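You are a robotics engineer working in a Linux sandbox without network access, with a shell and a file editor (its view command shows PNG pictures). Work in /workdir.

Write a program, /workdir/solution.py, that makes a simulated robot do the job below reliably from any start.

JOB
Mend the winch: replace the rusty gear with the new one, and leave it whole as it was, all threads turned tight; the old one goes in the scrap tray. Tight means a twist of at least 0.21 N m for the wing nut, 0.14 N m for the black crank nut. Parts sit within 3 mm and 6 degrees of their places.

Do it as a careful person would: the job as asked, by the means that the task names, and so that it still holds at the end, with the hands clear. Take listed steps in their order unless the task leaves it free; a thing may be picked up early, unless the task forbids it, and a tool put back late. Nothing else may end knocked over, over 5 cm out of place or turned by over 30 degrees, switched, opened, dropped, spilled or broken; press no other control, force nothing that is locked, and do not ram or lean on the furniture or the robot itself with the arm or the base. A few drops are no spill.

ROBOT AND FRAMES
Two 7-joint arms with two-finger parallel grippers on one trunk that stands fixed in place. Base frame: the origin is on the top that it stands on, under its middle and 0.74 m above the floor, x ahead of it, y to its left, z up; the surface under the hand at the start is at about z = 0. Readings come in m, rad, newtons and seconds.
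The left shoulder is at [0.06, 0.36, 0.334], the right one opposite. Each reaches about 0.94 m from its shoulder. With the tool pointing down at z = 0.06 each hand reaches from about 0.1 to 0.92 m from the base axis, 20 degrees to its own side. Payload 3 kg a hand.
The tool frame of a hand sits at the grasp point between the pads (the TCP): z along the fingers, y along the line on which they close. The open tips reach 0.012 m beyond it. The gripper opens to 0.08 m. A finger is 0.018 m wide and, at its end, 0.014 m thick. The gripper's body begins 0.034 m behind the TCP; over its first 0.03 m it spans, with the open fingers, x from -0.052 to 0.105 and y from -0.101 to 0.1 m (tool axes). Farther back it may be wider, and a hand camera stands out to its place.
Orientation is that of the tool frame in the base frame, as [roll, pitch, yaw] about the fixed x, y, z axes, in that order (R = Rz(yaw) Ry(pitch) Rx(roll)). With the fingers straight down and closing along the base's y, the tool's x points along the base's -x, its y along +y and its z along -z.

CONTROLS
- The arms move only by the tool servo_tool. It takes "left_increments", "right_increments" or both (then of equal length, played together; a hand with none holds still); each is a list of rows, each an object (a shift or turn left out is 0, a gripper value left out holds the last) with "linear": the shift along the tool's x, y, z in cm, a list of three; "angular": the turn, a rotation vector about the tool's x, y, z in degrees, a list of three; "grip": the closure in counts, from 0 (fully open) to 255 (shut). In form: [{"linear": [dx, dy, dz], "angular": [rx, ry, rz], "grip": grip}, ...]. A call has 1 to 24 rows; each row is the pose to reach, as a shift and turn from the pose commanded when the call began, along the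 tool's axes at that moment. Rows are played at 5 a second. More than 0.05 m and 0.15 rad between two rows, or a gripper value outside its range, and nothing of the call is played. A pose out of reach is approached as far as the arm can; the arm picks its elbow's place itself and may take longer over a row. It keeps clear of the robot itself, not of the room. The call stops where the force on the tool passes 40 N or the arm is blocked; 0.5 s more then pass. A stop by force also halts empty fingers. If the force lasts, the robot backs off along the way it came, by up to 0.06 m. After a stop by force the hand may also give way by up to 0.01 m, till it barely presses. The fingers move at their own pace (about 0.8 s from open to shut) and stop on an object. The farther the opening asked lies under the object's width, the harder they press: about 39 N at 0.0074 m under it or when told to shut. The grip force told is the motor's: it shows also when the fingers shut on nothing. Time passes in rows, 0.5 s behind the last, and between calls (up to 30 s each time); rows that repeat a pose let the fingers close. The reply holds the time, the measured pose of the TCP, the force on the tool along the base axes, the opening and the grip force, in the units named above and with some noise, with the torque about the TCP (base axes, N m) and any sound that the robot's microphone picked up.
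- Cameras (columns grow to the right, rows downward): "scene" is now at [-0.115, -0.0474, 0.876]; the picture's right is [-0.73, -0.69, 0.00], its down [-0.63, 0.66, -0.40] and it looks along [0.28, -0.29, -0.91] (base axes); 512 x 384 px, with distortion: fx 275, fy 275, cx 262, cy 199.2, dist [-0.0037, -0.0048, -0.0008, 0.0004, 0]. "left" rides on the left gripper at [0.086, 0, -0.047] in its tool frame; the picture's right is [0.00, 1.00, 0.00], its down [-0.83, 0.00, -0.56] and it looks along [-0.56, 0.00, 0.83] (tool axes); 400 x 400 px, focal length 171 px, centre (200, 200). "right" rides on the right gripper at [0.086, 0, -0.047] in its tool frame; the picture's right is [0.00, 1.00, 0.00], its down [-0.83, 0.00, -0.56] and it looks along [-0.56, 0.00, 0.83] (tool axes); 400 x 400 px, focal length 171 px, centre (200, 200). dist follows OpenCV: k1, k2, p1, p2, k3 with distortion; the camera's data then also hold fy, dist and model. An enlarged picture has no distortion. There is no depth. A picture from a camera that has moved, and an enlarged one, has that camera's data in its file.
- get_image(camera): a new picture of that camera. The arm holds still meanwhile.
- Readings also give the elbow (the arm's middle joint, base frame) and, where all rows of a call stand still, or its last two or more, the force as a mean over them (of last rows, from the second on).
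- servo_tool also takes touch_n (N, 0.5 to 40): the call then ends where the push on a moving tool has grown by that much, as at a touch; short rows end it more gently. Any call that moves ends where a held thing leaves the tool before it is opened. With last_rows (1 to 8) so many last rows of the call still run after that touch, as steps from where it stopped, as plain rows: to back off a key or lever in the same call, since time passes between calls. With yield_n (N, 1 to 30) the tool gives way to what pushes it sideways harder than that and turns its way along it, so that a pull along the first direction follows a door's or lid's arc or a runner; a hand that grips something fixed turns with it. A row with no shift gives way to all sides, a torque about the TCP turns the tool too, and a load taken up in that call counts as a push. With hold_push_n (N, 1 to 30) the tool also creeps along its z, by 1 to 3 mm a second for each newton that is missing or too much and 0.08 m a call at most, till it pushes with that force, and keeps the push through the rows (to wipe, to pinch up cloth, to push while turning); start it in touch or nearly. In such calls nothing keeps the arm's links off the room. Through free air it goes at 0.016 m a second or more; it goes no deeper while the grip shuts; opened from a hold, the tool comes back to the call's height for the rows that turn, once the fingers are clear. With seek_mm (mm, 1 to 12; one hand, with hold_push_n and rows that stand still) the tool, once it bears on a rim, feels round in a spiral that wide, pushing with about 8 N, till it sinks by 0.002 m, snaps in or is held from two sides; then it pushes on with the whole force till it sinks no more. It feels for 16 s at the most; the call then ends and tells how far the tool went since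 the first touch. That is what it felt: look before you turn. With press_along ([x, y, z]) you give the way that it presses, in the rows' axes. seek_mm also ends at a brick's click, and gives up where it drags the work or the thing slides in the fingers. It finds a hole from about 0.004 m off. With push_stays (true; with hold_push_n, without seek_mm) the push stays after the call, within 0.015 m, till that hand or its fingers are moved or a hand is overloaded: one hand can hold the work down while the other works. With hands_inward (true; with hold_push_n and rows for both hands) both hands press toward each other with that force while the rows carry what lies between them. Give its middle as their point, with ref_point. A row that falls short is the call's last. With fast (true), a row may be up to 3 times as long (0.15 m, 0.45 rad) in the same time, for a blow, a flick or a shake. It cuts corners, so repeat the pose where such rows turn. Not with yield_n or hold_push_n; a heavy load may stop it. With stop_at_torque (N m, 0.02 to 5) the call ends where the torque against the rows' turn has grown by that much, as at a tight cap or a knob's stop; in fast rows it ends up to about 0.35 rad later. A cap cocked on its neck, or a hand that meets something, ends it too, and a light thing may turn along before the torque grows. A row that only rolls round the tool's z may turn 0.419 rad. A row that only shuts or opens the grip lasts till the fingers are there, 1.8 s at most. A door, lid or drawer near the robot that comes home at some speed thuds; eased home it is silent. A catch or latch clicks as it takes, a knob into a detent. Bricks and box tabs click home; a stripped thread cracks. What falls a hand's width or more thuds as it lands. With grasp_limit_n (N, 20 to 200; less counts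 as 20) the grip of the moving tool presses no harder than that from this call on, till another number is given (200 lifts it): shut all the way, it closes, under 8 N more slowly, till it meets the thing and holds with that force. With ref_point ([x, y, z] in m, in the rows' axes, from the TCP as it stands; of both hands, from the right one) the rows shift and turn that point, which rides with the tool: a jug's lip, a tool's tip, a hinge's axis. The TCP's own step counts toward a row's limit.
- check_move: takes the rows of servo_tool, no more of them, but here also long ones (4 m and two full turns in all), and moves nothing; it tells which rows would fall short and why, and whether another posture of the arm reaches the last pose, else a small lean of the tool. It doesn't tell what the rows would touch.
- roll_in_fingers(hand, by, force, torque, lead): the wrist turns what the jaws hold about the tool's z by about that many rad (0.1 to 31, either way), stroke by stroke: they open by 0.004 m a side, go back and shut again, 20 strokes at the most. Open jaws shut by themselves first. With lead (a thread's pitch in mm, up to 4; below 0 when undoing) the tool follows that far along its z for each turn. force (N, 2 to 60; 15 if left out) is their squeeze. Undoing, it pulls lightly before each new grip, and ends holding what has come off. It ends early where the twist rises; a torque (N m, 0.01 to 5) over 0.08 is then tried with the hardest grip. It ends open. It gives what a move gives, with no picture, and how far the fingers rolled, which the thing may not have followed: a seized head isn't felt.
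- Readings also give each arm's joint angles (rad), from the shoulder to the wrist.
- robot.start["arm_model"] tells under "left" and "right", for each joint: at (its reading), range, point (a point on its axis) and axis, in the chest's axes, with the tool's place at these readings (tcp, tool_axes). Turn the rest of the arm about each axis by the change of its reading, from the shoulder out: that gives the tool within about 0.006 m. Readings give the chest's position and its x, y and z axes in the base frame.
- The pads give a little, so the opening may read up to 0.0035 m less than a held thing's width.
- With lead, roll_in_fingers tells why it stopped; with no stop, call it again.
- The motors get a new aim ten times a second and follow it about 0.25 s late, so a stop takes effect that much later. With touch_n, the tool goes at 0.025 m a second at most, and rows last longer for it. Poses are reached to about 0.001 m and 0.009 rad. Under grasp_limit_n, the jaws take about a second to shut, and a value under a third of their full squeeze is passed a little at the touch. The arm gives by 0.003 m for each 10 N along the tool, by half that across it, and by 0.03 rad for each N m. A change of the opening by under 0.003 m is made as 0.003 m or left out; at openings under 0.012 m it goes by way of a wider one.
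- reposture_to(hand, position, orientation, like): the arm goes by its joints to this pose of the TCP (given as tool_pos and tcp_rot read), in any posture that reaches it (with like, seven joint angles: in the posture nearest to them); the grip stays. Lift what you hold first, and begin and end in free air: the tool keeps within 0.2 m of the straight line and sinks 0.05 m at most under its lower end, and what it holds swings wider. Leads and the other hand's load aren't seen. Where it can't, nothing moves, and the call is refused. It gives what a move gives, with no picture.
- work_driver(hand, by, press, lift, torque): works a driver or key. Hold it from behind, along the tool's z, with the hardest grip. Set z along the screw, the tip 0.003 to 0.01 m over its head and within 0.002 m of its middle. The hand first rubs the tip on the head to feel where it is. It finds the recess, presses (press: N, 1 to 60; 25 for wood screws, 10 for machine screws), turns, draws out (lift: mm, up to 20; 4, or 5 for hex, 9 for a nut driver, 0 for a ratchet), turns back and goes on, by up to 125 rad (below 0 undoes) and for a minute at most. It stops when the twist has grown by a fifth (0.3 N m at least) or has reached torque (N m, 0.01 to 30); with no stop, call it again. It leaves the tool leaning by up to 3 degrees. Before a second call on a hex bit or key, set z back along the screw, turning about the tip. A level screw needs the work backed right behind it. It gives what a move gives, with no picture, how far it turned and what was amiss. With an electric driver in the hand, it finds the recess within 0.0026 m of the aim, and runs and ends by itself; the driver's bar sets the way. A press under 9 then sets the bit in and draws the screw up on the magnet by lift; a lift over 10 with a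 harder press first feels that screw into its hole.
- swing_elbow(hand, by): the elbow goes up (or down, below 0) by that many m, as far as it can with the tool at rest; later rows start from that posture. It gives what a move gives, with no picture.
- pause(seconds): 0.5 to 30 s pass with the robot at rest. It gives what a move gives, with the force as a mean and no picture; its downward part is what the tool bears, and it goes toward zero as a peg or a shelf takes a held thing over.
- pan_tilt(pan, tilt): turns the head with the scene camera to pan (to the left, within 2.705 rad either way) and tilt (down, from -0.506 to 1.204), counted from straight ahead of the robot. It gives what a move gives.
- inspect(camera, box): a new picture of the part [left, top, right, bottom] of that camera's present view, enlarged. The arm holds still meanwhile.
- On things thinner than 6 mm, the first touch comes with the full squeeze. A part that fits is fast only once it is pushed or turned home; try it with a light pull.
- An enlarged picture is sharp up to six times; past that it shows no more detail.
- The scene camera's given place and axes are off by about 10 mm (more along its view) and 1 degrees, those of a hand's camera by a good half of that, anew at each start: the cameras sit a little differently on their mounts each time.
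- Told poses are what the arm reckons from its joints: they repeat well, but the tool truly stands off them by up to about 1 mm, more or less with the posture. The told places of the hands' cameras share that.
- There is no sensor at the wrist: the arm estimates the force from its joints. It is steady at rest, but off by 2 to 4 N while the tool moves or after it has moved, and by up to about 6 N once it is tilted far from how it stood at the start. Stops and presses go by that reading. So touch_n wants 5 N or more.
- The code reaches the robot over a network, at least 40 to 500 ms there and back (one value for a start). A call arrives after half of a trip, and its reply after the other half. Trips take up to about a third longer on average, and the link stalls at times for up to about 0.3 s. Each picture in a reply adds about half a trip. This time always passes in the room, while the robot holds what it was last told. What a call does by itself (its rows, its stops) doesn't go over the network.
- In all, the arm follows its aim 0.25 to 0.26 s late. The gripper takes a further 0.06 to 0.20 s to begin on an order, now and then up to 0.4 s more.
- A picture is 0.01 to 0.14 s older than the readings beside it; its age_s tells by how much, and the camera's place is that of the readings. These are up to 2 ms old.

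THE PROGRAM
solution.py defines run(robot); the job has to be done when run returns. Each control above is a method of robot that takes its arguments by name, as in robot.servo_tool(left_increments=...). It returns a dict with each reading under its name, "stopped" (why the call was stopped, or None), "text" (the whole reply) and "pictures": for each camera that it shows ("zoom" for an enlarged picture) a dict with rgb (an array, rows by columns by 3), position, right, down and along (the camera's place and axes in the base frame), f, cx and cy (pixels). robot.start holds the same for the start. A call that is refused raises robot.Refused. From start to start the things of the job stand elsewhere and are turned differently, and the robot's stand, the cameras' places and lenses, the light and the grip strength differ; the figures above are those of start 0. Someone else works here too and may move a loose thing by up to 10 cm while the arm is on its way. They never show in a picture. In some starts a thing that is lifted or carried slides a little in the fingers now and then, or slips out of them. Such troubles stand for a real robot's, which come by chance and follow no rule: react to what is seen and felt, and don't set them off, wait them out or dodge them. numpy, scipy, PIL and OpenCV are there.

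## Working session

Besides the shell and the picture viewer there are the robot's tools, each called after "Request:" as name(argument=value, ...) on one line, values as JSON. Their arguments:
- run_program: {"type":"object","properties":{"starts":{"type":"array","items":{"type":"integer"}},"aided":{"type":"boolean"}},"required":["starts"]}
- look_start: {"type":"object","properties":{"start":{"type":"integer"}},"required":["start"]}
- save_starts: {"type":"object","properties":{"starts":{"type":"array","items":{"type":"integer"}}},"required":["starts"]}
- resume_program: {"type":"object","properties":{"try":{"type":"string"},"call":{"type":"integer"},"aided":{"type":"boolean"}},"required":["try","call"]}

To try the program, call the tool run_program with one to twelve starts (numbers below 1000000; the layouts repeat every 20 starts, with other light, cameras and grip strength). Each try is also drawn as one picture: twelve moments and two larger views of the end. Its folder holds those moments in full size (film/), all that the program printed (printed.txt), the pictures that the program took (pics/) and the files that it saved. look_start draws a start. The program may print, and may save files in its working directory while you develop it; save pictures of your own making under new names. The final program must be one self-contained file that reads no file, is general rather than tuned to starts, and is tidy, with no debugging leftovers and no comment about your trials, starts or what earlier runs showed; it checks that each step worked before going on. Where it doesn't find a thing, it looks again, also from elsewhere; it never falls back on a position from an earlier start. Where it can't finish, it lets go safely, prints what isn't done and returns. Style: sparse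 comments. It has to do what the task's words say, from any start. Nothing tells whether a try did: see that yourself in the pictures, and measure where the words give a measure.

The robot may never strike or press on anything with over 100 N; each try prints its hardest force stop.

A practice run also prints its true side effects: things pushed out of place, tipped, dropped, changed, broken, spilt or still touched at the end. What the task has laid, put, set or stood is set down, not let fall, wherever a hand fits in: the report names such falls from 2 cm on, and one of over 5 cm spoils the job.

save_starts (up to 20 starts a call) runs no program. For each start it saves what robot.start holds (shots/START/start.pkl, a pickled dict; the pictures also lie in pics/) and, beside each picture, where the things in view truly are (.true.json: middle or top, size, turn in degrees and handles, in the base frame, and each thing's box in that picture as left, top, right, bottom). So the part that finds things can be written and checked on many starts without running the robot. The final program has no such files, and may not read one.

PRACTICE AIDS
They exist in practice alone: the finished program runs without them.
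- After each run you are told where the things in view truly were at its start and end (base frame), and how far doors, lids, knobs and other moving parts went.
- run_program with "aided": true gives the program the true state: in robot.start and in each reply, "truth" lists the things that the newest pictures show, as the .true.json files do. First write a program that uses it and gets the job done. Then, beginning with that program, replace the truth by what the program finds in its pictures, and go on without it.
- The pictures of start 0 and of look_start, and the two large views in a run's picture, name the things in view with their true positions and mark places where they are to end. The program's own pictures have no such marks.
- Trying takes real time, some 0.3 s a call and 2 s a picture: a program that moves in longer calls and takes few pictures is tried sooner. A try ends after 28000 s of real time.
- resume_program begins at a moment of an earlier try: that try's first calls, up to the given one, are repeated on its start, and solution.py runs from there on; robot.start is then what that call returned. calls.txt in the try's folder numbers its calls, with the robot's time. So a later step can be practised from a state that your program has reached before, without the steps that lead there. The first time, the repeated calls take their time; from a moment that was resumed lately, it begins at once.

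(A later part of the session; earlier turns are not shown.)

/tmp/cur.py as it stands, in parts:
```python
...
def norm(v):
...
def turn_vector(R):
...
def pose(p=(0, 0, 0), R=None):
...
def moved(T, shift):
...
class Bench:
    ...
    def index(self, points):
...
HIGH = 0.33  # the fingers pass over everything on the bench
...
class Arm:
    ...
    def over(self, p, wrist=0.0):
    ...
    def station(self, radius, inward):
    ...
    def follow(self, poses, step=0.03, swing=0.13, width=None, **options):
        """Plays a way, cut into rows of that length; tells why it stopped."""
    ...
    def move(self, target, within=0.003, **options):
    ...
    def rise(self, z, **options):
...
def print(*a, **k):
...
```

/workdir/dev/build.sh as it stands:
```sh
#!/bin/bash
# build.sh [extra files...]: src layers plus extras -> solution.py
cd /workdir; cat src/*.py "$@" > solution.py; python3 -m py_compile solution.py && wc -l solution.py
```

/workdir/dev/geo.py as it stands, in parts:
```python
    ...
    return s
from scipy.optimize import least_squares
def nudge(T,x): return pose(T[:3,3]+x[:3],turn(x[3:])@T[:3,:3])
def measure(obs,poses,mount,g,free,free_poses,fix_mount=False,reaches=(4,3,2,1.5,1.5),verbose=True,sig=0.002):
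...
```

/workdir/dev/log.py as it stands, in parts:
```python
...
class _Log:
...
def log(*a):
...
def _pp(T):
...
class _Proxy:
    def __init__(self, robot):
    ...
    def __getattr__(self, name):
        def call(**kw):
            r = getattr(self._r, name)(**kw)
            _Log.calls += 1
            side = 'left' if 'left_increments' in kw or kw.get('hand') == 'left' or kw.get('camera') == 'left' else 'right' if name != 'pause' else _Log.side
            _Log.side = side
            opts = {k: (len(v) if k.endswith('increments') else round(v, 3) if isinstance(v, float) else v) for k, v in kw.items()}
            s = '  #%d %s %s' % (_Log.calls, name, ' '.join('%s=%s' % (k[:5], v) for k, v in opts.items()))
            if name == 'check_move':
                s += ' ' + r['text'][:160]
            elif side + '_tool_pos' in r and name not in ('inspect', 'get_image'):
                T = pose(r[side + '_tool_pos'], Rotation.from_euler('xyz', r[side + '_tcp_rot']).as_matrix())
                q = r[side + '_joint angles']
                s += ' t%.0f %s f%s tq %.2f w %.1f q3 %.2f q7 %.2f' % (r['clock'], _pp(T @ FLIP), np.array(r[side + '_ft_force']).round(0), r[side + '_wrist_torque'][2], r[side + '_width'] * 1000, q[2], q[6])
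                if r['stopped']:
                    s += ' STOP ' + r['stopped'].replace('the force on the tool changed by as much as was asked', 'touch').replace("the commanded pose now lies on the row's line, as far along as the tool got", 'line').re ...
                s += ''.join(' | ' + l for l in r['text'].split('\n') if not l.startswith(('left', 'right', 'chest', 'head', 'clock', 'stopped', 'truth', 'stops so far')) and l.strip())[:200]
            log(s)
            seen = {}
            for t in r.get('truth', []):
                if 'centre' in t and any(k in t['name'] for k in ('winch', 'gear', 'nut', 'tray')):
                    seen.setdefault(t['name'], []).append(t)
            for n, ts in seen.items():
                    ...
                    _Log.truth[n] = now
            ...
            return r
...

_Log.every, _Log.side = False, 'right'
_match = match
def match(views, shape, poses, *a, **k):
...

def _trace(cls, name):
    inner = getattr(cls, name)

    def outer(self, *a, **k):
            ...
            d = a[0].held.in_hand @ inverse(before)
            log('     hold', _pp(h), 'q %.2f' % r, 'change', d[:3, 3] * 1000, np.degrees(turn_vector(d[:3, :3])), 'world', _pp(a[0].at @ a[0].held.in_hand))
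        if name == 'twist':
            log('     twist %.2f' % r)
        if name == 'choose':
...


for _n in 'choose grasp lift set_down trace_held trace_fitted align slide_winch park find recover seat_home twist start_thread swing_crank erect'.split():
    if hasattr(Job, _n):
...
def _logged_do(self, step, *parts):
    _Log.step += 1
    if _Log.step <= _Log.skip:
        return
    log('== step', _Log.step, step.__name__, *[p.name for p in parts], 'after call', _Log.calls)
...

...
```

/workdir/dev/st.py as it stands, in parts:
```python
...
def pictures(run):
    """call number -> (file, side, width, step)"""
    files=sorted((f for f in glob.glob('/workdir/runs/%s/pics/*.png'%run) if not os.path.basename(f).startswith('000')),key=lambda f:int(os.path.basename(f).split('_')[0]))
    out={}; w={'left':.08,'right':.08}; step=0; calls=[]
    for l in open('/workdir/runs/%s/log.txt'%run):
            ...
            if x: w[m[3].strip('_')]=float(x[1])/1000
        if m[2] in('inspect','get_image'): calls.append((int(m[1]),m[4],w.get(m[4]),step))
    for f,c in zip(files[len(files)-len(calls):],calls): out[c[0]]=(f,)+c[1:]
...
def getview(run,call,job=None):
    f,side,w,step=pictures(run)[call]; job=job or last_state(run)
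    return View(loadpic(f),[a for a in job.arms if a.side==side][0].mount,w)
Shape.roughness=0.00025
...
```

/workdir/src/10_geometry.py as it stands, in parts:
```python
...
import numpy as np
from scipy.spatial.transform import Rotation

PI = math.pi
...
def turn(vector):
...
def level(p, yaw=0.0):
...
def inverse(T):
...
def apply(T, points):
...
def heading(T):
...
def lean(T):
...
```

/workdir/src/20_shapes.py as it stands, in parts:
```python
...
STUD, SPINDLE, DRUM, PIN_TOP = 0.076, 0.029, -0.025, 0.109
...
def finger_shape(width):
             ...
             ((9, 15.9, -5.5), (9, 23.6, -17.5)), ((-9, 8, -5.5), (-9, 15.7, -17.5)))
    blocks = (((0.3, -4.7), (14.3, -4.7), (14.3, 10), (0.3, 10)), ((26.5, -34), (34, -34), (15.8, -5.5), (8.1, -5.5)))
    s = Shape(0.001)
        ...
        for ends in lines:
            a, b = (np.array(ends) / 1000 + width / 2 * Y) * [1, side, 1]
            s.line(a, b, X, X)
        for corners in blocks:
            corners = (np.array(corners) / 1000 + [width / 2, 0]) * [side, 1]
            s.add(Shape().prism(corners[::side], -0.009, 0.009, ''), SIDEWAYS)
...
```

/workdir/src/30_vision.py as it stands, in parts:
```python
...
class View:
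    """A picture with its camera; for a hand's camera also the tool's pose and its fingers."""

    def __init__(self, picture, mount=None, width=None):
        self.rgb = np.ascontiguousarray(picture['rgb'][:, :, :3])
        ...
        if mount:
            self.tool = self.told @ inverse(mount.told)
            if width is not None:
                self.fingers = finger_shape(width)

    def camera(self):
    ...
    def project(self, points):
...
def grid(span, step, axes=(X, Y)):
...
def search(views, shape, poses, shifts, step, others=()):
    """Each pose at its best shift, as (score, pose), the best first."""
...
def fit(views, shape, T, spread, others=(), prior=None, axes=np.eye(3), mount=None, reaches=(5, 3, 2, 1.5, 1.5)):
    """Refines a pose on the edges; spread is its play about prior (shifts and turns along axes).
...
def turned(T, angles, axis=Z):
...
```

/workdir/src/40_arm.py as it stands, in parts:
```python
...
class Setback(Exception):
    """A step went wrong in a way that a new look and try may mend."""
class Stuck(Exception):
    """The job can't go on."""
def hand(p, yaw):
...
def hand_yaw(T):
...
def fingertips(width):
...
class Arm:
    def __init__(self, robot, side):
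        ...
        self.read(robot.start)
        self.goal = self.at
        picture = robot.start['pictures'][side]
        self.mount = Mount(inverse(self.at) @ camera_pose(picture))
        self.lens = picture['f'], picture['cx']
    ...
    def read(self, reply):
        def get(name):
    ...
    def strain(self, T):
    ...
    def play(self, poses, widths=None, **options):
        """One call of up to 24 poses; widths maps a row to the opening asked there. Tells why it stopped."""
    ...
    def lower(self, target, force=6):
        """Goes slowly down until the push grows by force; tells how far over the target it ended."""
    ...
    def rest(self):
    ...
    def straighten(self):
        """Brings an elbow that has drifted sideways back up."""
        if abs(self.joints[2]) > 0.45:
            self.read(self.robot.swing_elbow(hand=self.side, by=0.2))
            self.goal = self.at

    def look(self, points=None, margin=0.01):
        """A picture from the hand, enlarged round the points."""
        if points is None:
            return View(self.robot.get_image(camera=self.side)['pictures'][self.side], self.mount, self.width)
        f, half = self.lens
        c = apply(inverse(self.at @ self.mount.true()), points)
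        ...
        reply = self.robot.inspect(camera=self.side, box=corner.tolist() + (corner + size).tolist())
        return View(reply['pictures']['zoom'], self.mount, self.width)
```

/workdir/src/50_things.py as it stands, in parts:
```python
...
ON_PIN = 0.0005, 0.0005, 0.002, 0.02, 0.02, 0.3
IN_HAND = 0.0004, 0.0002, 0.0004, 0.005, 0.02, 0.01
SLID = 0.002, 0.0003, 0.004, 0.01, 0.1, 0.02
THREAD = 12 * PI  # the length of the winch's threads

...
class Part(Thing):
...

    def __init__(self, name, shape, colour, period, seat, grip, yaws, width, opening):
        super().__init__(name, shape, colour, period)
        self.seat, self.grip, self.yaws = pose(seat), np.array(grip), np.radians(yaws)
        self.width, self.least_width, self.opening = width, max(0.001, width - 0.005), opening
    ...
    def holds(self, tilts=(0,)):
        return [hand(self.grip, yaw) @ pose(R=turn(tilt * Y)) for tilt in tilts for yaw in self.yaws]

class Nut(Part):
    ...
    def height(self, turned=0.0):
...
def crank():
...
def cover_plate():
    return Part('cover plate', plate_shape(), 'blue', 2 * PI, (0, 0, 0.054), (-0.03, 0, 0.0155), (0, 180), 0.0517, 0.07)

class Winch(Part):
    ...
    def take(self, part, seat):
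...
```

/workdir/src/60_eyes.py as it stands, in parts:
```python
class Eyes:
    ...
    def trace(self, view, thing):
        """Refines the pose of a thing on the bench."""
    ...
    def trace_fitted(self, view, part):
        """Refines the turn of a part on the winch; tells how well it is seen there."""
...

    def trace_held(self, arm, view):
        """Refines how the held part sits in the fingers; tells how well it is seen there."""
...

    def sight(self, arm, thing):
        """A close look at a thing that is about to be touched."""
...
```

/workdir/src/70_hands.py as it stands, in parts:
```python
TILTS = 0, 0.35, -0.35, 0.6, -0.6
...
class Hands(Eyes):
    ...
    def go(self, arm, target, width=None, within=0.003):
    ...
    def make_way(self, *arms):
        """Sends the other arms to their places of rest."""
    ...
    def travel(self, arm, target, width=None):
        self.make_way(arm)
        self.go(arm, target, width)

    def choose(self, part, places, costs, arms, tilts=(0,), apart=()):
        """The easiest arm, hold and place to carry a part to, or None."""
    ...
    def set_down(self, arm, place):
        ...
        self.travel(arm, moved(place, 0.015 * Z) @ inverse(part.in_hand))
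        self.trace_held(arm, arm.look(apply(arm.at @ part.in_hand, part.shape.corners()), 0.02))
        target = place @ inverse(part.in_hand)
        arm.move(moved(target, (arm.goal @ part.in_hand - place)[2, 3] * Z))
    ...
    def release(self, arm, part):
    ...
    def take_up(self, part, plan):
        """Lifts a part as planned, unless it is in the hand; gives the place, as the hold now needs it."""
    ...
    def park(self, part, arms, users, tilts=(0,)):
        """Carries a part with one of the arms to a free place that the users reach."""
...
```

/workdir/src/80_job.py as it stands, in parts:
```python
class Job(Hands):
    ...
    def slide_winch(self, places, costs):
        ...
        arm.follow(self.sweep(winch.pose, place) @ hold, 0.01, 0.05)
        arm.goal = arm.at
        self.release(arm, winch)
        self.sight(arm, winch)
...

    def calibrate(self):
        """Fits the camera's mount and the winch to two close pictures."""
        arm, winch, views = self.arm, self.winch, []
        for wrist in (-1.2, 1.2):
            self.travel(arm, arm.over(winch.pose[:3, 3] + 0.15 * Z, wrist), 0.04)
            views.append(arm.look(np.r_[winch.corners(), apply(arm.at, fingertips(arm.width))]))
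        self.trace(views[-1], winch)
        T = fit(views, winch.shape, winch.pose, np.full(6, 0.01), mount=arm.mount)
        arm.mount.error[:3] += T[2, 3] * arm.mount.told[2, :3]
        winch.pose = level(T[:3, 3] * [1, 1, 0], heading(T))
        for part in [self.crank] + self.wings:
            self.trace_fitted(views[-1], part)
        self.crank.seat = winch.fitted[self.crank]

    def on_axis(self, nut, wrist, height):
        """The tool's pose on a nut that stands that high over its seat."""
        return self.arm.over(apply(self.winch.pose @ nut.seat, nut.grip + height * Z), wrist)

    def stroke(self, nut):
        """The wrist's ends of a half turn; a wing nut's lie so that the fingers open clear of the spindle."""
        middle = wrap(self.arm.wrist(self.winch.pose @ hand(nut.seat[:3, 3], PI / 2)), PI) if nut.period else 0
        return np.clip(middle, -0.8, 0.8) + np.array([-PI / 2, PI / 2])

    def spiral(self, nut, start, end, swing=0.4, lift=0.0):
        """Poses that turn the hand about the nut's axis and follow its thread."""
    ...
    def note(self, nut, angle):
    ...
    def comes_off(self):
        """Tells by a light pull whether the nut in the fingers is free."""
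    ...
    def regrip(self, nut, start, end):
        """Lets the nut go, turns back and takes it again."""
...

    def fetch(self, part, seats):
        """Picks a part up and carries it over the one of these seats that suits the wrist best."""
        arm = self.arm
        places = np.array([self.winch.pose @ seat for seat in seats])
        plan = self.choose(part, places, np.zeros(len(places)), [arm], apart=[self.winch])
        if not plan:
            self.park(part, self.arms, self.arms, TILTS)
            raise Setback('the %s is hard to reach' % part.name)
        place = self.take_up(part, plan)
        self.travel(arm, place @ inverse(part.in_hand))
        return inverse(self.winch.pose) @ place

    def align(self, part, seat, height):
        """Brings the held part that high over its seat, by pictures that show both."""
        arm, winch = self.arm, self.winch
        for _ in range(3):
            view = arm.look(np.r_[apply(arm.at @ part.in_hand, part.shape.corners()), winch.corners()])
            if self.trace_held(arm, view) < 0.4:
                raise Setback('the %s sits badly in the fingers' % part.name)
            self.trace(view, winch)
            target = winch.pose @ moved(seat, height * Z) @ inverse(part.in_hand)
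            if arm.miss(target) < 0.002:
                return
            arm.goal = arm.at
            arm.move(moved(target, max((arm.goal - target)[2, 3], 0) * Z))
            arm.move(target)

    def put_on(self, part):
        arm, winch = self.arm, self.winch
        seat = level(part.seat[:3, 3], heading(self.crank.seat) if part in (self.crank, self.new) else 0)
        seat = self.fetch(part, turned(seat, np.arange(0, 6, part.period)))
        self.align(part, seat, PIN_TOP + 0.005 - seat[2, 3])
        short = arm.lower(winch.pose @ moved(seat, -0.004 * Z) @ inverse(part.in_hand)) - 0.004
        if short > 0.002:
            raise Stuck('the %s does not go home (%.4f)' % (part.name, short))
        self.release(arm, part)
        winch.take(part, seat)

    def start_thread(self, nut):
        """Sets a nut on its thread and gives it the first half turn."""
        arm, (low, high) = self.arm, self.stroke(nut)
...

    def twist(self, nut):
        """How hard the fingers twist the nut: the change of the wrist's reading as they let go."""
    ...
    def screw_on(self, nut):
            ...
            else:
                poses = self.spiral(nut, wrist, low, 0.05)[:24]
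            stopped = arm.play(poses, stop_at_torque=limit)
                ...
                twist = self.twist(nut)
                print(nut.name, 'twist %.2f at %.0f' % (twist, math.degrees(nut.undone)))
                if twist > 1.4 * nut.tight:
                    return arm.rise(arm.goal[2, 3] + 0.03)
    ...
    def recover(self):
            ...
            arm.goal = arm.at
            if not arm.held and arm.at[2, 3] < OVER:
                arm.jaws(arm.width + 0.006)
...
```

```bash
cd /workdir; cat > dev/x_read.py <<'E'


def run(robot):
    out = open('out.txt', 'w')
    arm = Arm(robot, 'right')
    other = Arm(robot, 'left'); other.rise(HIGH); other.move(other.home, 0.01)
    arm.rise(HIGH)
    for radius, inward in ((0.36, 0.3), (0.5, 0.9)):
        p = arm.station(radius, inward)[:3, 3] + 0.02 * Z
        for mode in ('none', 'pos', 'half'):
          for trial in range(3):
            T = arm.over(p + [0.02 * math.cos(trial * 2), 0.02 * math.sin(trial * 2), 0], trial - 1.5)
            arm.move(moved(T, 0.02 * Z))
            s = mode
            for h in (0.02, 0.012, 0.008, 0.005, 0.003, 0.002):
                if h < 0.02:
                    if mode == 'pos':
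                        arm.goal = pose(arm.at[:3, 3], arm.goal[:3, :3])
                    if mode == 'half':
                        arm.goal = pose((arm.at[:3, 3] + arm.goal[:3, 3]) / 2, arm.goal[:3, :3])
                    arm.follow([moved(T, h * Z)])
                s += ' %s %.2f' % (((arm.at - moved(T, h * Z))[:2, 3] * 1000).round(1), math.degrees(norm(turn_vector(arm.at[:3, :3] @ T[:3, :3].T))))
            arm.follow([moved(T, -0.01 * Z)], 0.005, touch_n=6)
            print(s, '|', ((arm.at - moved(T, -0.01 * Z))[:3, 3] * 1000).round(1), file=out)
            arm.goal = pose(arm.at[:3, 3], arm.goal[:3, :3]) if 0 else arm.goal
E
dev/build.sh dev/x_read.py
```

```text
1419 solution.py
```

Request:
run_program(starts=[12], aided=true)

```text
start 12: the program ran to its end; ended at 139 s after 128 calls; force stops 0; side effects: none; picture: runs/024_start12/film.png
truly, at the start (base frame, m): winch frame middle [0.239, 0.015, 0.055], turned -75.0 degrees; new gear middle [0.397, -0.225, 0.044], turned 94.0 degrees; winch cover plate middle [0.239, 0.015, 0.06], turned -75.0 degrees; winch crank middle [0.281, -0.004, 0.106], turned -75.0 degrees; black crank nut middle [0.247, -0.013, 0.108], turned -75.0 degrees; winch scrap top [0.342, -0.468, 0.004], turned -58.0 degrees; leaflet middle [0.59, -0.085, 0.133], turned -98.0 degrees; scrap tray middle [0.342, -0.468, 0.018], turned -58.0 degrees; oil can middle [0.63, 0.28, 0.093], turned -75.0 degrees
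truly, at the end (base frame, m): winch frame middle [0.239, 0.015, 0.055], turned -75.0 degrees; new gear middle [0.397, -0.225, 0.044], turned 94.0 degrees; winch cover plate middle [0.239, 0.015, 0.06], turned -75.0 degrees; winch crank middle [0.281, -0.004, 0.106], turned -75.0 degrees; wing nut middle [0.22, 0.088, 0.067], turned -75.0 degrees; wing nut middle [0.259, -0.059, 0.067], turned -75.0 degrees; black crank nut middle [0.247, -0.013, 0.108], turned -75.0 degrees; rusty gear middle [0.247, -0.013, 0.056], turned -75.0 degrees; winch scrap top [0.342, -0.468, 0.004], turned -58.0 degrees; leaflet middle [0.59, -0.085, 0.133], turned -98.0 degrees; oil can middle [0.63, 0.28, 0.093], turned -75.0 degrees
```

```bash
cd /workdir; cat runs/024_start12/out.txt | sed 's/  */ /g'
```

```text
none [0.1 0.5] 0.32 [-0.1 0.1] 0.31 [ 0.1 -0.2] 0.31 [-0. 0.] 0.31 [-0.1 0. ] 0.31 [-0. -0.2] 0.31 | [-0.1 0. -0.2]
none [ 0.6 -0.3] 0.39 [-0.1 -0.2] 0.23 [-0.3 -0.2] 0.23 [-0.2 -0.1] 0.23 [-0.1 0. ] 0.23 [-0.1 0.1] 0.23 | [-0.2 -0.1 -0.2]
none [ 0.4 -0.4] 0.26 [ 0.6 -0.1] 0.21 [0.9 0. ] 0.21 [0.8 0. ] 0.21 [ 0.8 -0.1] 0.21 [ 0.9 -0.3] 0.21 | [ 0.2 -0.1 -0.6]
pos [0.3 0. ] 0.17 [ 0.4 -0.2] 0.15 [-0.7 -0.1] 0.15 [ 0.2 -0.2] 0.15 [0.5 0.7] 0.15 [ 0.1 -0.9] 0.15 | [-0.6 -0.5 -0.1]
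pos [-0.6 -0.6] 0.12 [0.6 0.3] 0.28 [-0.7 -0.1] 0.30 [ 0.3 -0.4] 0.28 [ 0.1 -0.4] 0.23 [0.2 0.7] 0.23 | [ 0.3 0.8 -0.1]
pos [0.1 0.6] 0.23 [-0.3 -0.5] 0.11 [-0.1 0.4] 0.16 [1. 0.1] 0.11 [-0.5 0.5] 0.16 [ 0.5 -0.8] 0.16 | [ 0.4 -0.7 0. ]
half [ 0.4 -0.7] 0.34 [-0.4 -0.5] 0.24 [-0.1 0.2] 0.21 [-0.4 0.3] 0.24 [ 0.9 -0.2] 0.24 [-0.2 0.4] 0.21 | [-0.3 0.1 -0.2]
half [-0.5 -0.1] 0.18 [ 0. -0.1] 0.12 [-0.4 -0.5] 0.12 [ 0.4 -0.4] 0.12 [0.6 0.4] 0.12 [-0.5 0.5] 0.12 | [-0.3 0.5 -0.4]
half [-0.1 0.4] 0.42 [-0.4 -0.6] 0.21 [-0. -0.1] 0.21 [-0. 0.1] 0.21 [0.1 0.2] 0.21 [-0. 0.] 0.21 | [-0.1 0.4 0. ]
none [-0.1 0.1] 0.24 [-0.2 0.1] 0.37 [-0.4 0. ] 0.29 [-0.2 0. ] 0.29 [-0.1 0. ] 0.29 [-0.2 0. ] 0.37 | [-0.2 0.1 -0.3]
none [-0.4 -0.2] 0.23 [-0.2 0.1] 0.10 [-0.1 -0.1] 0.05 [-0.1 -0.1] 0.05 [ 0. -0.1] 0.10 [-0.1 0.1] 0.15 | [ 0. -0. -0.3]
none [ 0.1 -0.2] 0.12 [-0. 0.2] 0.13 [0.1 0.1] 0.09 [-0.1 -0.1] 0.13 [-0. 0.1] 0.13 [-0.2 0.2] 0.13 | [-0. -0.2 -0.2]
pos [0.4 0. ] 0.25 [-0.9 0.2] 0.24 [0.7 0. ] 0.24 [-0.7 -0.6] 0.24 [0.7 0.2] 0.24 [0.5 0.2] 0.24 | [-0.1 0. 0.1]
pos [-0.3 -0.1] 0.27 [-0.2 0.2] 0.31 [ 0.5 -0.3] 0.35 [-0.4 0.1] 0.35 [0.4 0.1] 0.35 [0.1 0.1] 0.35 | [-0.1 -0. -0.6]
pos [-0. 0.2] 0.42 [0.2 0.2] 0.37 [-0.3 -0.8] 0.37 [0.2 0.2] 0.37 [0.2 0.2] 0.37 [0.3 0.1] 0.37 | [-0.3 0.6 -0.7]
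half [-0.2 0.2] 0.20 [-0.2 0.3] 0.38 [-0.1 0.4] 0.37 [-0. 0.3] 0.38 [-0.1 0. ] 0.45 [-0.1 0.2] 0.29 | [-0.2 -0.6 0. ]
half [0. 0.4] 0.23 [ 0. -0.6] 0.13 [ 0. -0.6] 0.13 [0.1 0.1] 0.15 [0.2 0.4] 0.13 [ 0. -0.5] 0.13 | [ 0.1 -0.1 -0.7]
half [ 0.4 -0.8] 0.49 [0.3 0.3] 0.23 [-0.2 0.1] 0.23 [-0.2 -0. ] 0.23 [-0.1 0.3] 0.23 [-0.4 0.1] 0.23 | [-0.4 0.2 -0.6]
```

```bash
cd /workdir; python3 - <<'E'
import re
def sub(f, a, b, n=1):
    s=open(f).read(); assert a in s, (f,a); open(f,'w').write(s.replace(a,b) if n==0 else s.replace(a,b,n))
sub('src/10_geometry.py','from scipy.spatial.transform','from scipy.optimize import least_squares\nfrom scipy.spatial.transform')
f='src/20_shapes.py'
sub(f,"a, b = (np.array(ends) / 1000 + width / 2 * Y) * [1, side, 1]","a, b = (np.array(ends) / 1000 + width / 2 * Y - 0.0008 * Z) * [1, side, 1]")
sub(f,"((26.5, -34), (34, -34), (15.8, -5.5), (8.1, -5.5)))","((20, -34), (26.5, -34), (26.5, -22), (15.8, -5.5), (8.1, -5.5)))")
sub(f,"corners = (np.array(corners) / 1000 + [width / 2, 0]) * [side, 1]","corners = (np.array(corners) / 1000 + [width / 2, -0.0005]) * [side, 1]")
f='src/30_vision.py'
sub(f,"def __init__(self, picture, mount=None, width=None):","def __init__(self, picture, mount=None, width=None, place=None):")
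sub(f,"""            self.tool = self.told @ inverse(mount.told)
""","""            self.tool = self.told @ inverse(mount.told)
            if place is not None:
                self.tool[:3, 3] = place
""")
s=open(f).read()
s+='''

def reconcile(views, shape, poses):
    """Corrects a mount until its pictures agree on one pose, given the pose that each shows."""
    mount, corners, T = views[0].mount, shape.corners()[::12], poses[0]
    tips = [apply(view.tool, fingertips(0.04)) for view in views]

    def pixels(poses):
        return np.concatenate([np.r_[view.project(apply(T, corners)), view.project(p) / 2] for view, T, p in zip(views, poses, tips)])

    def misfit(x):
        mount.error = x[:6]
        return (pixels([T @ pose(x[6:9], turn(x[9:]))] * len(views)) - seen).ravel()

    seen = pixels(poses)
    x = least_squares(misfit, np.r_[mount.error, np.zeros(6)], x_scale=1e-3).x
    mount.error = x[:6]
    return fit(views, shape, T @ pose(x[6:9], turn(x[9:])), np.full(6, 0.01), mount=mount, reaches=(3, 2, 1.5, 1.5))
'''
open(f,'w').write(s)
f='src/40_arm.py'
sub(f,"""        self.goal = self.at
        self.follow([moved(target, max((self.at - target)[2, 3] - 0.003, 0) * Z), target], 0.005, touch_n=force)
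        return""","""        if not self.follow([moved(target, max((self.goal - target)[2, 3] - 0.003, 0) * Z), target], 0.005, touch_n=force):
            self.goal = moved(target, (self.at - target)[:3, 3] * [1, 1, 0])  # a slow descent shows the aim's drift
        return""")
sub(f,"""by=0.2))
            self.goal = self.at
""","""by=0.2))
""")
sub(f,"""        if points is None:
            return View(self.robot.get_image(camera=self.side)['pictures'][self.side], self.mount, self.width)
""","""        self.rest()
        if points is None:
            return View(self.robot.get_image(camera=self.side)['pictures'][self.side], self.mount, self.width, self.at[:3, 3])
""")
sub(f,"return View(reply['pictures']['zoom'], self.mount, self.width)","return View(reply['pictures']['zoom'], self.mount, self.width, self.at[:3, 3])")
f='src/50_things.py'
sub(f,"""        return [hand(self.grip, yaw) @ pose(R=turn(tilt * Y)) for tilt in tilts for yaw in self.yaws]""",
"""        return [hand(self.grip + 0.0055 * abs(tilt) * Z, yaw) @ pose(R=turn(tilt * Y)) for tilt in tilts for yaw in self.yaws]""")
sub(f,"""IN_HAND = 0.0004, 0.0002, 0.0004, 0.005, 0.02, 0.01
SLID = 0.002, 0.0003, 0.004, 0.01, 0.1, 0.02
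""","""IN_HAND = 0.001, 0.0005, 0.001, 0.005, 0.02, 0.01
SLID = 0.002, 0.0005, 0.004, 0.01, 0.1, 0.02
""")
f='src/60_eyes.py'
s=open(f).read()
a=s.index("    def trace_held"); b=s.index("    def sight(")
s=s[:a]+'''    def trace_held(self, arm):
        """Looks whether the held part has slid in the fingers, and notes how it sits then."""
        part = arm.held
        view = arm.look(apply(arm.at @ part.in_hand, part.shape.corners()), 0.02)
        axes, before = view.tool[:3, :3], view.tool @ part.in_hand
        quality = support([view], part.shape, fit([view], part.shape, before, IN_HAND, axes=axes, reaches=(3, 2, 1.5)))
        poses = [view.tool @ pose(R=turn(tilt * Y)) @ part.in_hand for tilt in np.linspace(-0.6, 0.6, 25)]
        T, better = match([view], part.shape, poses, grid(0.012, 0.001, axes.T[::2] * [[0.5], [1]]), 0.001, SLID, axes=axes)
        slid = better > max(0.55, quality + 0.2)
        if slid:
            part.in_hand = inverse(view.tool) @ T
        return slid

'''+s[b:]
open(f,'w').write(s)
f='src/70_hands.py'
sub(f,"""        self.make_way(arm)
        self.go(arm, target, width)
""","""        self.make_way(arm)
        self.go(arm, target, width)
        arm.straighten()
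""")
sub(f,"""        self.trace_held(arm, arm.look(apply(arm.at @ part.in_hand, part.shape.corners()), 0.02))
""","""        self.trace_held(arm)
""")
f='src/80_job.py'
sub(f,"""        arm.goal = arm.at
        self.release(arm, winch)""","""        self.release(arm, winch)""")
s=open(f).read()
a=s.index("    def calibrate"); b=s.index("    def on_axis")
s=s[:a]+'''    def calibrate(self):
        """Fits the camera's mount and the winch to close pictures from three sides."""
        arm, winch, views, poses = self.arm, self.winch, [], []
        for wrist in (-1.7, 0, 1.7):
            self.travel(arm, arm.over(winch.pose[:3, 3] + 0.15 * Z, wrist), 0.04)
            views.append(arm.look(np.r_[winch.corners(), apply(arm.at, fingertips(arm.width))], 0.02))
            self.trace(views[-1], winch)
            poses.append(fit(views[-1:], winch.shape, winch.pose, (0.01, 0.01, 0.01, 0.03, 0.03, 0.2)))
        if max(norm((T - poses[0])[:3, 3]) for T in poses) > 0.015:
            raise Setback('the winch has moved')
        T = reconcile(views, winch.shape, poses)
        arm.mount.error[:3] += T[2, 3] * arm.mount.told[2, :3]
        winch.pose = level(T[:3, 3] * [1, 1, 0], heading(T))
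        for part in [self.crank] + self.wings:
            self.trace_fitted(views[-1], part)
        self.crank.seat = winch.fitted[self.crank]

'''+s[b:]
a=s.index("    def stroke"); b=s.index("    def spiral")
s=s[:a]+'''    def stroke(self, nut):
        return np.array([-PI / 2, PI / 2])

'''+s[b:]
s=s.replace("def spiral(self, nut, start, end, swing=0.4, lift=0.0):","def spiral(self, nut, start, end, swing=0.32, lift=0.0):")
a=s.index("    def fetch"); b=s.index("    def twist")
s=s[:a]+'''    def fetch(self, part, seats):
        """Picks a part up; gives the one of these seats that suits the wrist best."""
        places = np.array([self.winch.pose @ seat for seat in seats])
        plan = self.choose(part, places, np.zeros(len(places)), [self.arm], apart=[self.winch])
        if not plan:
            self.park(part, self.arms, self.arms, TILTS)
            raise Setback('the %s is hard to reach' % part.name)
        return inverse(self.winch.pose) @ self.take_up(part, plan)

    def align(self, part, seat, height):
        """Brings the held part that high over its seat, after a look at both."""
        arm, winch = self.arm, self.winch

        def over(above):
            return winch.pose @ moved(seat, (height + above) * Z) @ inverse(part.in_hand)

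        aside = 0.1 * winch.pose[:3, 1] * (part is self.plate)  # the plate would hide the winch
        self.travel(arm, min((moved(over(0.022), sign * aside) for sign in (-1, 1)), key=lambda T: arm.strain(T) + 0.1 * T[0, 3]))
        self.trace(arm.look(winch.corners(), 0.025), winch)
        self.travel(arm, over(0.022))
        if self.trace_held(arm):
            arm.move(over(0.022))
        if max(arm.lower(over(0.01)), arm.lower(over(0))) > 0.003:
            raise Setback('the %s met something over the winch' % part.name)

    def wiggle(self, part, size):
        """Under a light push, shifts and turns the held part a little every way."""
        arm = self.arm
        middle = arm.goal @ part.in_hand
        sizes = size * np.sin(np.linspace(0.3, PI, 24))
        arm.play([middle @ level(a * np.array([math.cos(1.1 * k), math.sin(1.1 * k), 0]), a / part.lever * math.sin(0.68 * k))
                  @ inverse(part.in_hand) for k, a in enumerate(sizes)], hold_push_n=5)
        arm.goal = moved(arm.goal, ((arm.at - arm.goal)[2, 3] - 0.0015) * Z)
        arm.rise(arm.at[2, 3] + 0.001)

    def put_on(self, part):
        arm, winch = self.arm, self.winch
        seat = level(part.seat[:3, 3], heading(self.crank.seat) if part in (self.crank, self.new) else 0)
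        seat = self.fetch(part, turned(seat, np.arange(0, 6, part.period)))
        self.align(part, seat, PIN_TOP + 0.002 - seat[2, 3])
        home = winch.pose @ seat @ inverse(part.in_hand)
        for size in (0.0006, 0.001, 0.0015, 0.0015, 0.0025, 0):
            if arm.lower(moved(home, -0.004 * Z)) < 0.006:
                break
            if not size:
                raise Stuck('the %s does not go home' % part.name)
            self.wiggle(part, size)
        self.release(arm, part)
        winch.take(part, seat)

    def start_thread(self, nut):
        """Sets a nut on its thread and gives it the first half turn."""
        arm, (low, high) = self.arm, self.stroke(nut)
        nut.undone = THREAD
        self.fetch(nut, turned(nut.seat, np.arange(0, 6, nut.period or PI / 6)))
        hold = hand(nut.grip, hand_yaw(inverse(nut.in_hand)))
        self.align(nut, inverse(self.winch.pose) @ self.on_axis(nut, high, 0) @ inverse(hold), nut.height() + 0.004)
        skew = inverse(nut.in_hand @ hold)
        lift = arm.lower(self.on_axis(nut, high, 0) @ skew, 5) - nut.height() - 0.001
        arm.play([T @ skew for T in self.spiral(nut, high, high, 1, lift) + self.spiral(nut, high, low, 0.2, lift)])
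        if self.comes_off():
            raise Stuck('the %s did not catch the thread' % nut.name)
        arm.held = None
        self.note(nut, low - high)
        self.regrip(nut, low, high)
        return high

'''+s[b:]
s=s.replace("""            arm.goal = arm.at
            if not arm.held and""","""            if not arm.held and""")
s=s.replace("""                print(nut.name, 'twist %.2f at %.0f' % (twist, math.degrees(nut.undone)))
""","")
s=s.replace("poses = self.spiral(nut, wrist, low, 0.05)[:24]","poses = self.spiral(nut, wrist, low, 0.03)[:24]")
open(f,'w').write(s)
f='src/50_things.py'
sub(f,"""    def __init__(self, name, shape, colour, period, seat, grip, yaws, width, opening):
        super().__init__(name, shape, colour, period)
""","""    def __init__(self, name, shape, colour, period, seat, grip, yaws, width, opening, lever=0.01):
        super().__init__(name, shape, colour, period)
        self.lever = lever  # how far from its axis it has to fit
""")
sub(f,"(0, 180), 0.0517, 0.07)","(0, 180), 0.0517, 0.07, STUD)")
# log
f='dev/log.py'
sub(f,"""            s = '  #%d %s %s'""","""            if name == 'pause' and not _Log.every:
                _Log.reply = r
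                return r
            s = '  #%d %s %s'""")
sub(f,"""            log(s)
            seen = {}""","""            log(s)
            job = _Log.job
            for arm in job.arms if job and name == 'servo_tool' else ():
                if arm.held and arm.side == side:
                    want = T @ arm.held.in_hand
                    c = arm.held.shape.corners()
                    mid = apply(want, (c.min(0) + c.max(0)) / 2)
                    ts = [t for t in r.get('truth', []) if 'centre' in t and arm.held.name.split()[0] in t['name'] and arm.held.name.split()[-1] == t['name'].split()[-1]]
                    if ts:
                        t = min(ts, key=lambda t: norm(np.array(t['centre']) - mid))
                        d = T[:3, :3].T @ (np.array(t['centre']) - mid) * 1000
                        if norm(d) > 2.5 or abs(t['tilt'] - math.degrees(lean(want))) > 2:
                            log('        SLID?', t['name'], d.round(1), 'tilt', t['tilt'], 'vs %.1f' % math.degrees(lean(want)))
            seen = {}""")
sub(f,"_Log.every, _Log.side = False, 'right'","_Log.every, _Log.side, _Log.job = False, 'right', None")
sub(f,"    _Log.step += 1\n","    _Log.step += 1\n    _Log.job = self\n")
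sub(f,"""            log('     hold', _pp(h), 'q %.2f' % r,""","""            log('     hold', _pp(h), 'slid %s' % r,""")
sub(f,"""            log('     twist %.2f' % r)""","""            log('     twist %.2f at %.0f' % (r, math.degrees(a[0].undone)))
        if name == 'calibrate':
            log('     mount', self.arm.mount.error * 1000, _pp(self.winch.pose))""")
sub(f,"seat_home twist","wiggle calibrate twist")
sub(f,"def _trace(cls","""_support = support


def support(views, shape, T, others=()):
    q = _support(views, shape, T, others)
    if __import__('sys')._getframe(1).f_code.co_name == 'trace_held':
        log('     nominal q %.2f' % q, _pp(T))
    return q


_reconcile = reconcile


def reconcile(views, shape, poses):
    T = _reconcile(views, shape, poses)
    log('     reconciled', _pp(T), ['%.2f/%.2f' % (_support([v], shape, T), _support([v], v.fingers, v.tool)) for v in views])
    return T


def _trace(cls""")
f='dev/st.py'
sub(f,"""        if m[2] in('inspect','get_image'): calls.append((int(m[1]),m[4],w.get(m[4]),step))""","""            x=re.search(r' t\\d+ \\[(.*?)\\]',l)
            if x: at[m[3].strip('_')]=np.array(x[1].split(),float)/1000
        if m[2] in('inspect','get_image'): calls.append((int(m[1]),m[4],w.get(m[4]),step,at.get(m[4])))""")
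sub(f,"out={}; w=","out={}; at={}; w=")
sub(f,"f,side,w,step=pictures(run)[call]","f,side,w,step,at=pictures(run)[call]")
sub(f,"[0].mount,w)","[0].mount,w,at)")
E
dev/build.sh dev/log.py
```

```text
1626 solution.py
```

Request:
run_program(starts=[12,16,10,5,21,23], aided=true)

```text
start 12: the program ran to its end; ended at 891 s after 477 calls; force stops 1, the hardest at 41 N; side effects: winch wing is still touched; picture: runs/025_start12/film.png
truly, at the start (base frame, m): winch frame middle [0.239, 0.015, 0.055], turned -75.0 degrees; new gear middle [0.397, -0.225, 0.044], turned 94.0 degrees; winch cover plate middle [0.239, 0.015, 0.06], turned -75.0 degrees; winch crank middle [0.281, -0.004, 0.106], turned -75.0 degrees; black crank nut middle [0.247, -0.013, 0.108], turned -75.0 degrees; winch scrap top [0.342, -0.468, 0.004], turned -58.0 degrees; leaflet middle [0.59, -0.085, 0.133], turned -98.0 degrees; scrap tray middle [0.342, -0.468, 0.018], turned -58.0 degrees; oil can middle [0.63, 0.28, 0.093], turned -75.0 degrees
truly, at the end (base frame, m): winch frame middle [0.239, 0.011, 0.055], turned -76.0 degrees; new gear middle [0.246, -0.017, 0.056], turned 164.0 degrees; winch cover plate middle [0.239, 0.011, 0.06], turned -76.0 degrees; winch crank middle [0.281, -0.009, 0.105], turned -76.0 degrees; wing nut middle [0.221, 0.085, 0.067], turned 153.0 degrees; black crank nut middle [0.37, -0.06, 0.008], turned -119.0 degrees; rusty gear middle [0.356, -0.459, 0.048], turned -176.0 degrees; winch scrap top [0.342, -0.468, 0.004], turned -58.0 degrees; leaflet middle [0.59, -0.085, 0.133], turned -98.0 degrees; oil can middle [0.63, 0.28, 0.093], turned -75.0 degrees; scrap tray middle [0.342, -0.468, 0.018], turned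 -58.0 degrees
the hand was stopped on the wing nut
the fingers came down on something beside the black nut
the fingers came down on something beside the black nut
the fingers came down on something beside the black nut
Not done: too many setbacks
steps 15

start 16: the program ran to its end; ended at 1075 s after 493 calls; force stops 2, the hardest at 76 N; side effects: winch wing is still touched; picture: runs/025_start16/film.png
truly, at the start (base frame, m): winch frame middle [0.305, 0.074, 0.055], turned -118.0 degrees; new gear middle [0.255, -0.175, 0.044], turned -40.0 degrees; winch cover plate middle [0.305, 0.074, 0.06], turned -118.0 degrees; winch crank middle [0.323, 0.032, 0.106], turned -118.0 degrees; wing nut middle [0.34, 0.141, 0.067], turned -118.0 degrees; wing nut middle [0.27, 0.007, 0.067], turned -118.0 degrees; black crank nut middle [0.292, 0.048, 0.108], turned -118.0 degrees; winch scrap top [0.112, -0.153, 0.004], turned -169.0 degrees; leaflet middle [0.589, -0.09, 0.133], turned -81.0 degrees; oil can middle [0.63, 0.38, 0.093], turned -75.0 degrees
truly, at the end (base frame, m): winch frame middle [0.315, 0.08, 0.055], turned -115.0 degrees; new gear middle [0.303, 0.054, 0.056], turned 24.0 degrees; winch cover plate middle [0.315, 0.08, 0.06], turned -115.0 degrees; winch crank middle [0.338, 0.049, 0.105], turned -96.0 degrees; wing nut middle [0.347, 0.149, 0.067], turned -131.0 degrees; black crank nut middle [0.189, 0.081, 0.008], turned 34.0 degrees; rusty gear middle [0.152, -0.119, 0.048], turned -140.0 degrees; winch scrap top [0.112, -0.153, 0.004], turned -169.0 degrees; scrap tray middle [0.112, -0.153, 0.018], turned -169.0 degrees; leaflet middle [0.589, -0.09, 0.133], turned -81.0 degrees; wire brush middle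 [0.62, -0.52, 0.02], turned -98.0 degrees
the fingers missed the wing nut
the left arm fell short
the fingers came down on something beside the black nut
the fingers came down on something beside the black nut
Not done: too many setbacks
steps 15

start 10: the program ran to its end; ended at 613 s after 291 calls; force stops 0; side effects: none; picture: runs/025_start10/film.png
truly, at the start (base frame, m): winch frame middle [0.34, 0.05, 0.055], turned -21.0 degrees; new gear middle [0.476, -0.262, 0.044], turned -30.0 degrees; winch cover plate middle [0.34, 0.05, 0.06], turned -21.0 degrees; winch crank middle [0.38, 0.073, 0.106], turned -21.0 degrees; black crank nut middle [0.367, 0.04, 0.108], turned -21.0 degrees; winch scrap top [0.151, -0.19, 0.004], turned 154.0 degrees; leaflet middle [0.601, 0.009, 0.133], turned -83.0 degrees; oil can middle [0.63, 0.38, 0.093], turned -75.0 degrees; wire brush middle [0.62, -0.52, 0.02], turned -98.0 degrees
truly, at the end (base frame, m): winch frame middle [0.34, 0.05, 0.055], turned -21.0 degrees; new gear middle [0.366, 0.04, 0.056], turned -22.0 degrees; winch cover plate middle [0.396, 0.281, 0.006], turned -58.0 degrees; winch crank middle [0.28, -0.037, 0.024], turned -119.0 degrees; wing nut middle [0.329, 0.22, 0.01], turned -60.0 degrees; wing nut middle [0.389, -0.14, 0.01], turned -90.0 degrees; black crank nut middle [0.369, -0.081, 0.008], turned 59.0 degrees; rusty gear middle [0.157, -0.18, 0.048], turned -26.0 degrees; winch scrap top [0.151, -0.19, 0.004], turned 154.0 degrees; oil can middle [0.63, 0.38, 0.093], turned -75.0 degrees; leaflet middle [0.601, 0.009, 0.133], turned -83.0 degrees; wire brush middle [0.62, -0.52, 0.02], turned -98.0 degrees
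the fingers missed the cover plate
the cover plate is not where it was
Not done: the cover plate is lost
steps 11

start 5: the program ran to its end; ended at 576 s after 301 calls; force stops 2, the hardest at 40 N; side effects: winch frame is still touched; picture: runs/025_start5/film.png
truly, at the start (base frame, m): winch frame middle [0.337, 0.196, 0.055], turned -95.0 degrees; new gear middle [0.358, 0.058, 0.044], turned 88.0 degrees; winch cover plate middle [0.337, 0.196, 0.06], turned -95.0 degrees; winch crank middle [0.37, 0.164, 0.106], turned -95.0 degrees; wing nut middle [0.343, 0.272, 0.067], turned -95.0 degrees; wing nut middle [0.331, 0.12, 0.067], turned -95.0 degrees; black crank nut middle [0.334, 0.167, 0.108], turned -95.0 degrees; rusty gear middle [0.335, 0.167, 0.056], turned -95.0 degrees; winch scrap top [0.291, -0.176, 0.004], turned -85.0 degrees; leaflet middle [0.557, 0.156, 0.133], turned -86.0 degrees; oil can middle [0.63, 0.58, 0.093], turned -75.0 degrees; wire brush middle [0.62, -0.32, 0.02], turned -98.0 degrees
truly, at the end (base frame, m): winch frame middle [0.337, 0.195, 0.055], turned -95.0 degrees; new gear middle [0.334, 0.167, 0.056], turned 85.0 degrees; winch cover plate middle [0.338, 0.196, 0.06], turned -95.0 degrees; winch crank middle [0.26, 0.024, 0.024], turned -118.0 degrees; wing nut middle [0.23, 0.161, 0.01], turned -180.0 degrees; wing nut middle [0.17, 0.12, 0.01], turned -60.0 degrees; black crank nut middle [0.231, 0.1, 0.008], turned -85.0 degrees; rusty gear middle [0.306, -0.175, 0.048], turned -113.0 degrees; winch scrap top [0.291, -0.176, 0.004], turned -85.0 degrees; leaflet middle [0.557, 0.156, 0.133], turned -86.0 degrees; scrap tray middle [0.291, -0.176, 0.018], turned -85.0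 degrees; oil can middle [0.63, 0.58, 0.093], turned -75.0 degrees
the right arm met something on its way
the fingers came down on something beside the wing nut
the fingers came down on something beside the wing nut
Not done: too many setbacks
steps 12

start 21: the program ran to its end; ended at 1409 s after 646 calls; force stops 0; side effects: winch nut is still touched; picture: runs/025_start21/film.png
truly, at the start (base frame, m): winch frame middle [0.261, -0.226, 0.055], turned -57.0 degrees; new gear middle [0.308, -0.413, 0.044], turned 23.0 degrees; winch cover plate middle [0.261, -0.226, 0.06], turned -57.0 degrees; winch crank middle [0.307, -0.23, 0.106], turned -57.0 degrees; black crank nut middle [0.277, -0.25, 0.108], turned -57.0 degrees; leaflet middle [0.491, -0.352, 0.133], turned -85.0 degrees; oil can middle [0.58, 0.13, 0.093], turned -75.0 degrees; scrap tray middle [0.237, -0.622, 0.018], turned -93.0 degrees; wire brush middle [0.57, -0.77, 0.02], turned -98.0 degrees
truly, at the end (base frame, m): winch frame middle [0.269, -0.209, 0.055], turned -58.0 degrees; new gear middle [0.284, -0.233, 0.056], turned 61.0 degrees; winch cover plate middle [0.269, -0.21, 0.06], turned -58.0 degrees; winch crank middle [0.314, -0.216, 0.106], turned -60.0 degrees; wing nut middle [0.309, -0.273, 0.067], turned -57.0 degrees; black crank nut middle [0.284, -0.233, 0.108], turned -52.0 degrees; rusty gear middle [0.238, -0.622, 0.048], turned 27.0 degrees; leaflet middle [0.491, -0.352, 0.133], turned -85.0 degrees; scrap tray middle [0.237, -0.622, 0.018], turned -93.0 degrees; wire brush middle [0.57, -0.77, 0.02], turned -98.0 degrees
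the new gear is hard to reach
Not done: the black nut does not get tight
steps 15

start 23: the program ran to its end; ended at 934 s after 511 calls; force stops 0; side effects: winch plate is still touched; picture: runs/025_start23/film.png
truly, at the start (base frame, m): winch frame middle [0.294, 0.166, 0.055], turned -24.0 degrees; new gear middle [0.313, 0.014, 0.044], turned 132.0 degrees; winch cover plate middle [0.294, 0.166, 0.06], turned -24.0 degrees; winch crank middle [0.335, 0.187, 0.106], turned -24.0 degrees; wing nut middle [0.224, 0.196, 0.067], turned -24.0 degrees; wing nut middle [0.364, 0.136, 0.067], turned -24.0 degrees; black crank nut middle [0.321, 0.154, 0.108], turned -24.0 degrees; winch scrap top [0.23, -0.154, 0.004], turned -162.0 degrees; leaflet middle [0.599, 0.17, 0.133], turned -84.0 degrees; oil can middle [0.63, 0.58, 0.093], turned -75.0 degrees
truly, at the end (base frame, m): winch frame middle [0.304, 0.136, 0.055], turned -25.0 degrees; new gear middle [0.33, 0.124, 0.056], turned 155.0 degrees; winch cover plate middle [0.303, 0.137, 0.06], turned -26.0 degrees; winch crank middle [0.345, 0.157, 0.105], turned -25.0 degrees; wing nut middle [0.235, 0.169, 0.067], turned -31.0 degrees; wing nut middle [0.372, 0.104, 0.067], turned -35.0 degrees; black crank nut middle [0.19, 0.081, 0.008], turned -146.0 degrees; rusty gear middle [0.269, -0.127, 0.048], turned -71.0 degrees; winch scrap top [0.23, -0.154, 0.004], turned -162.0 degrees; scrap tray middle [0.23, -0.154, 0.018], turned -162.0 degrees; leaflet middle [0.599, 0.17, 0.133], turned -84.0 degrees; oil can middle [0.63, 0.58, 0.093], turned -75.0 degrees
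the fingers came down on something beside the black nut
the fingers came down on something beside the black nut
the fingers came down on something beside the black nut
Not done: too many setbacks
steps 15
```

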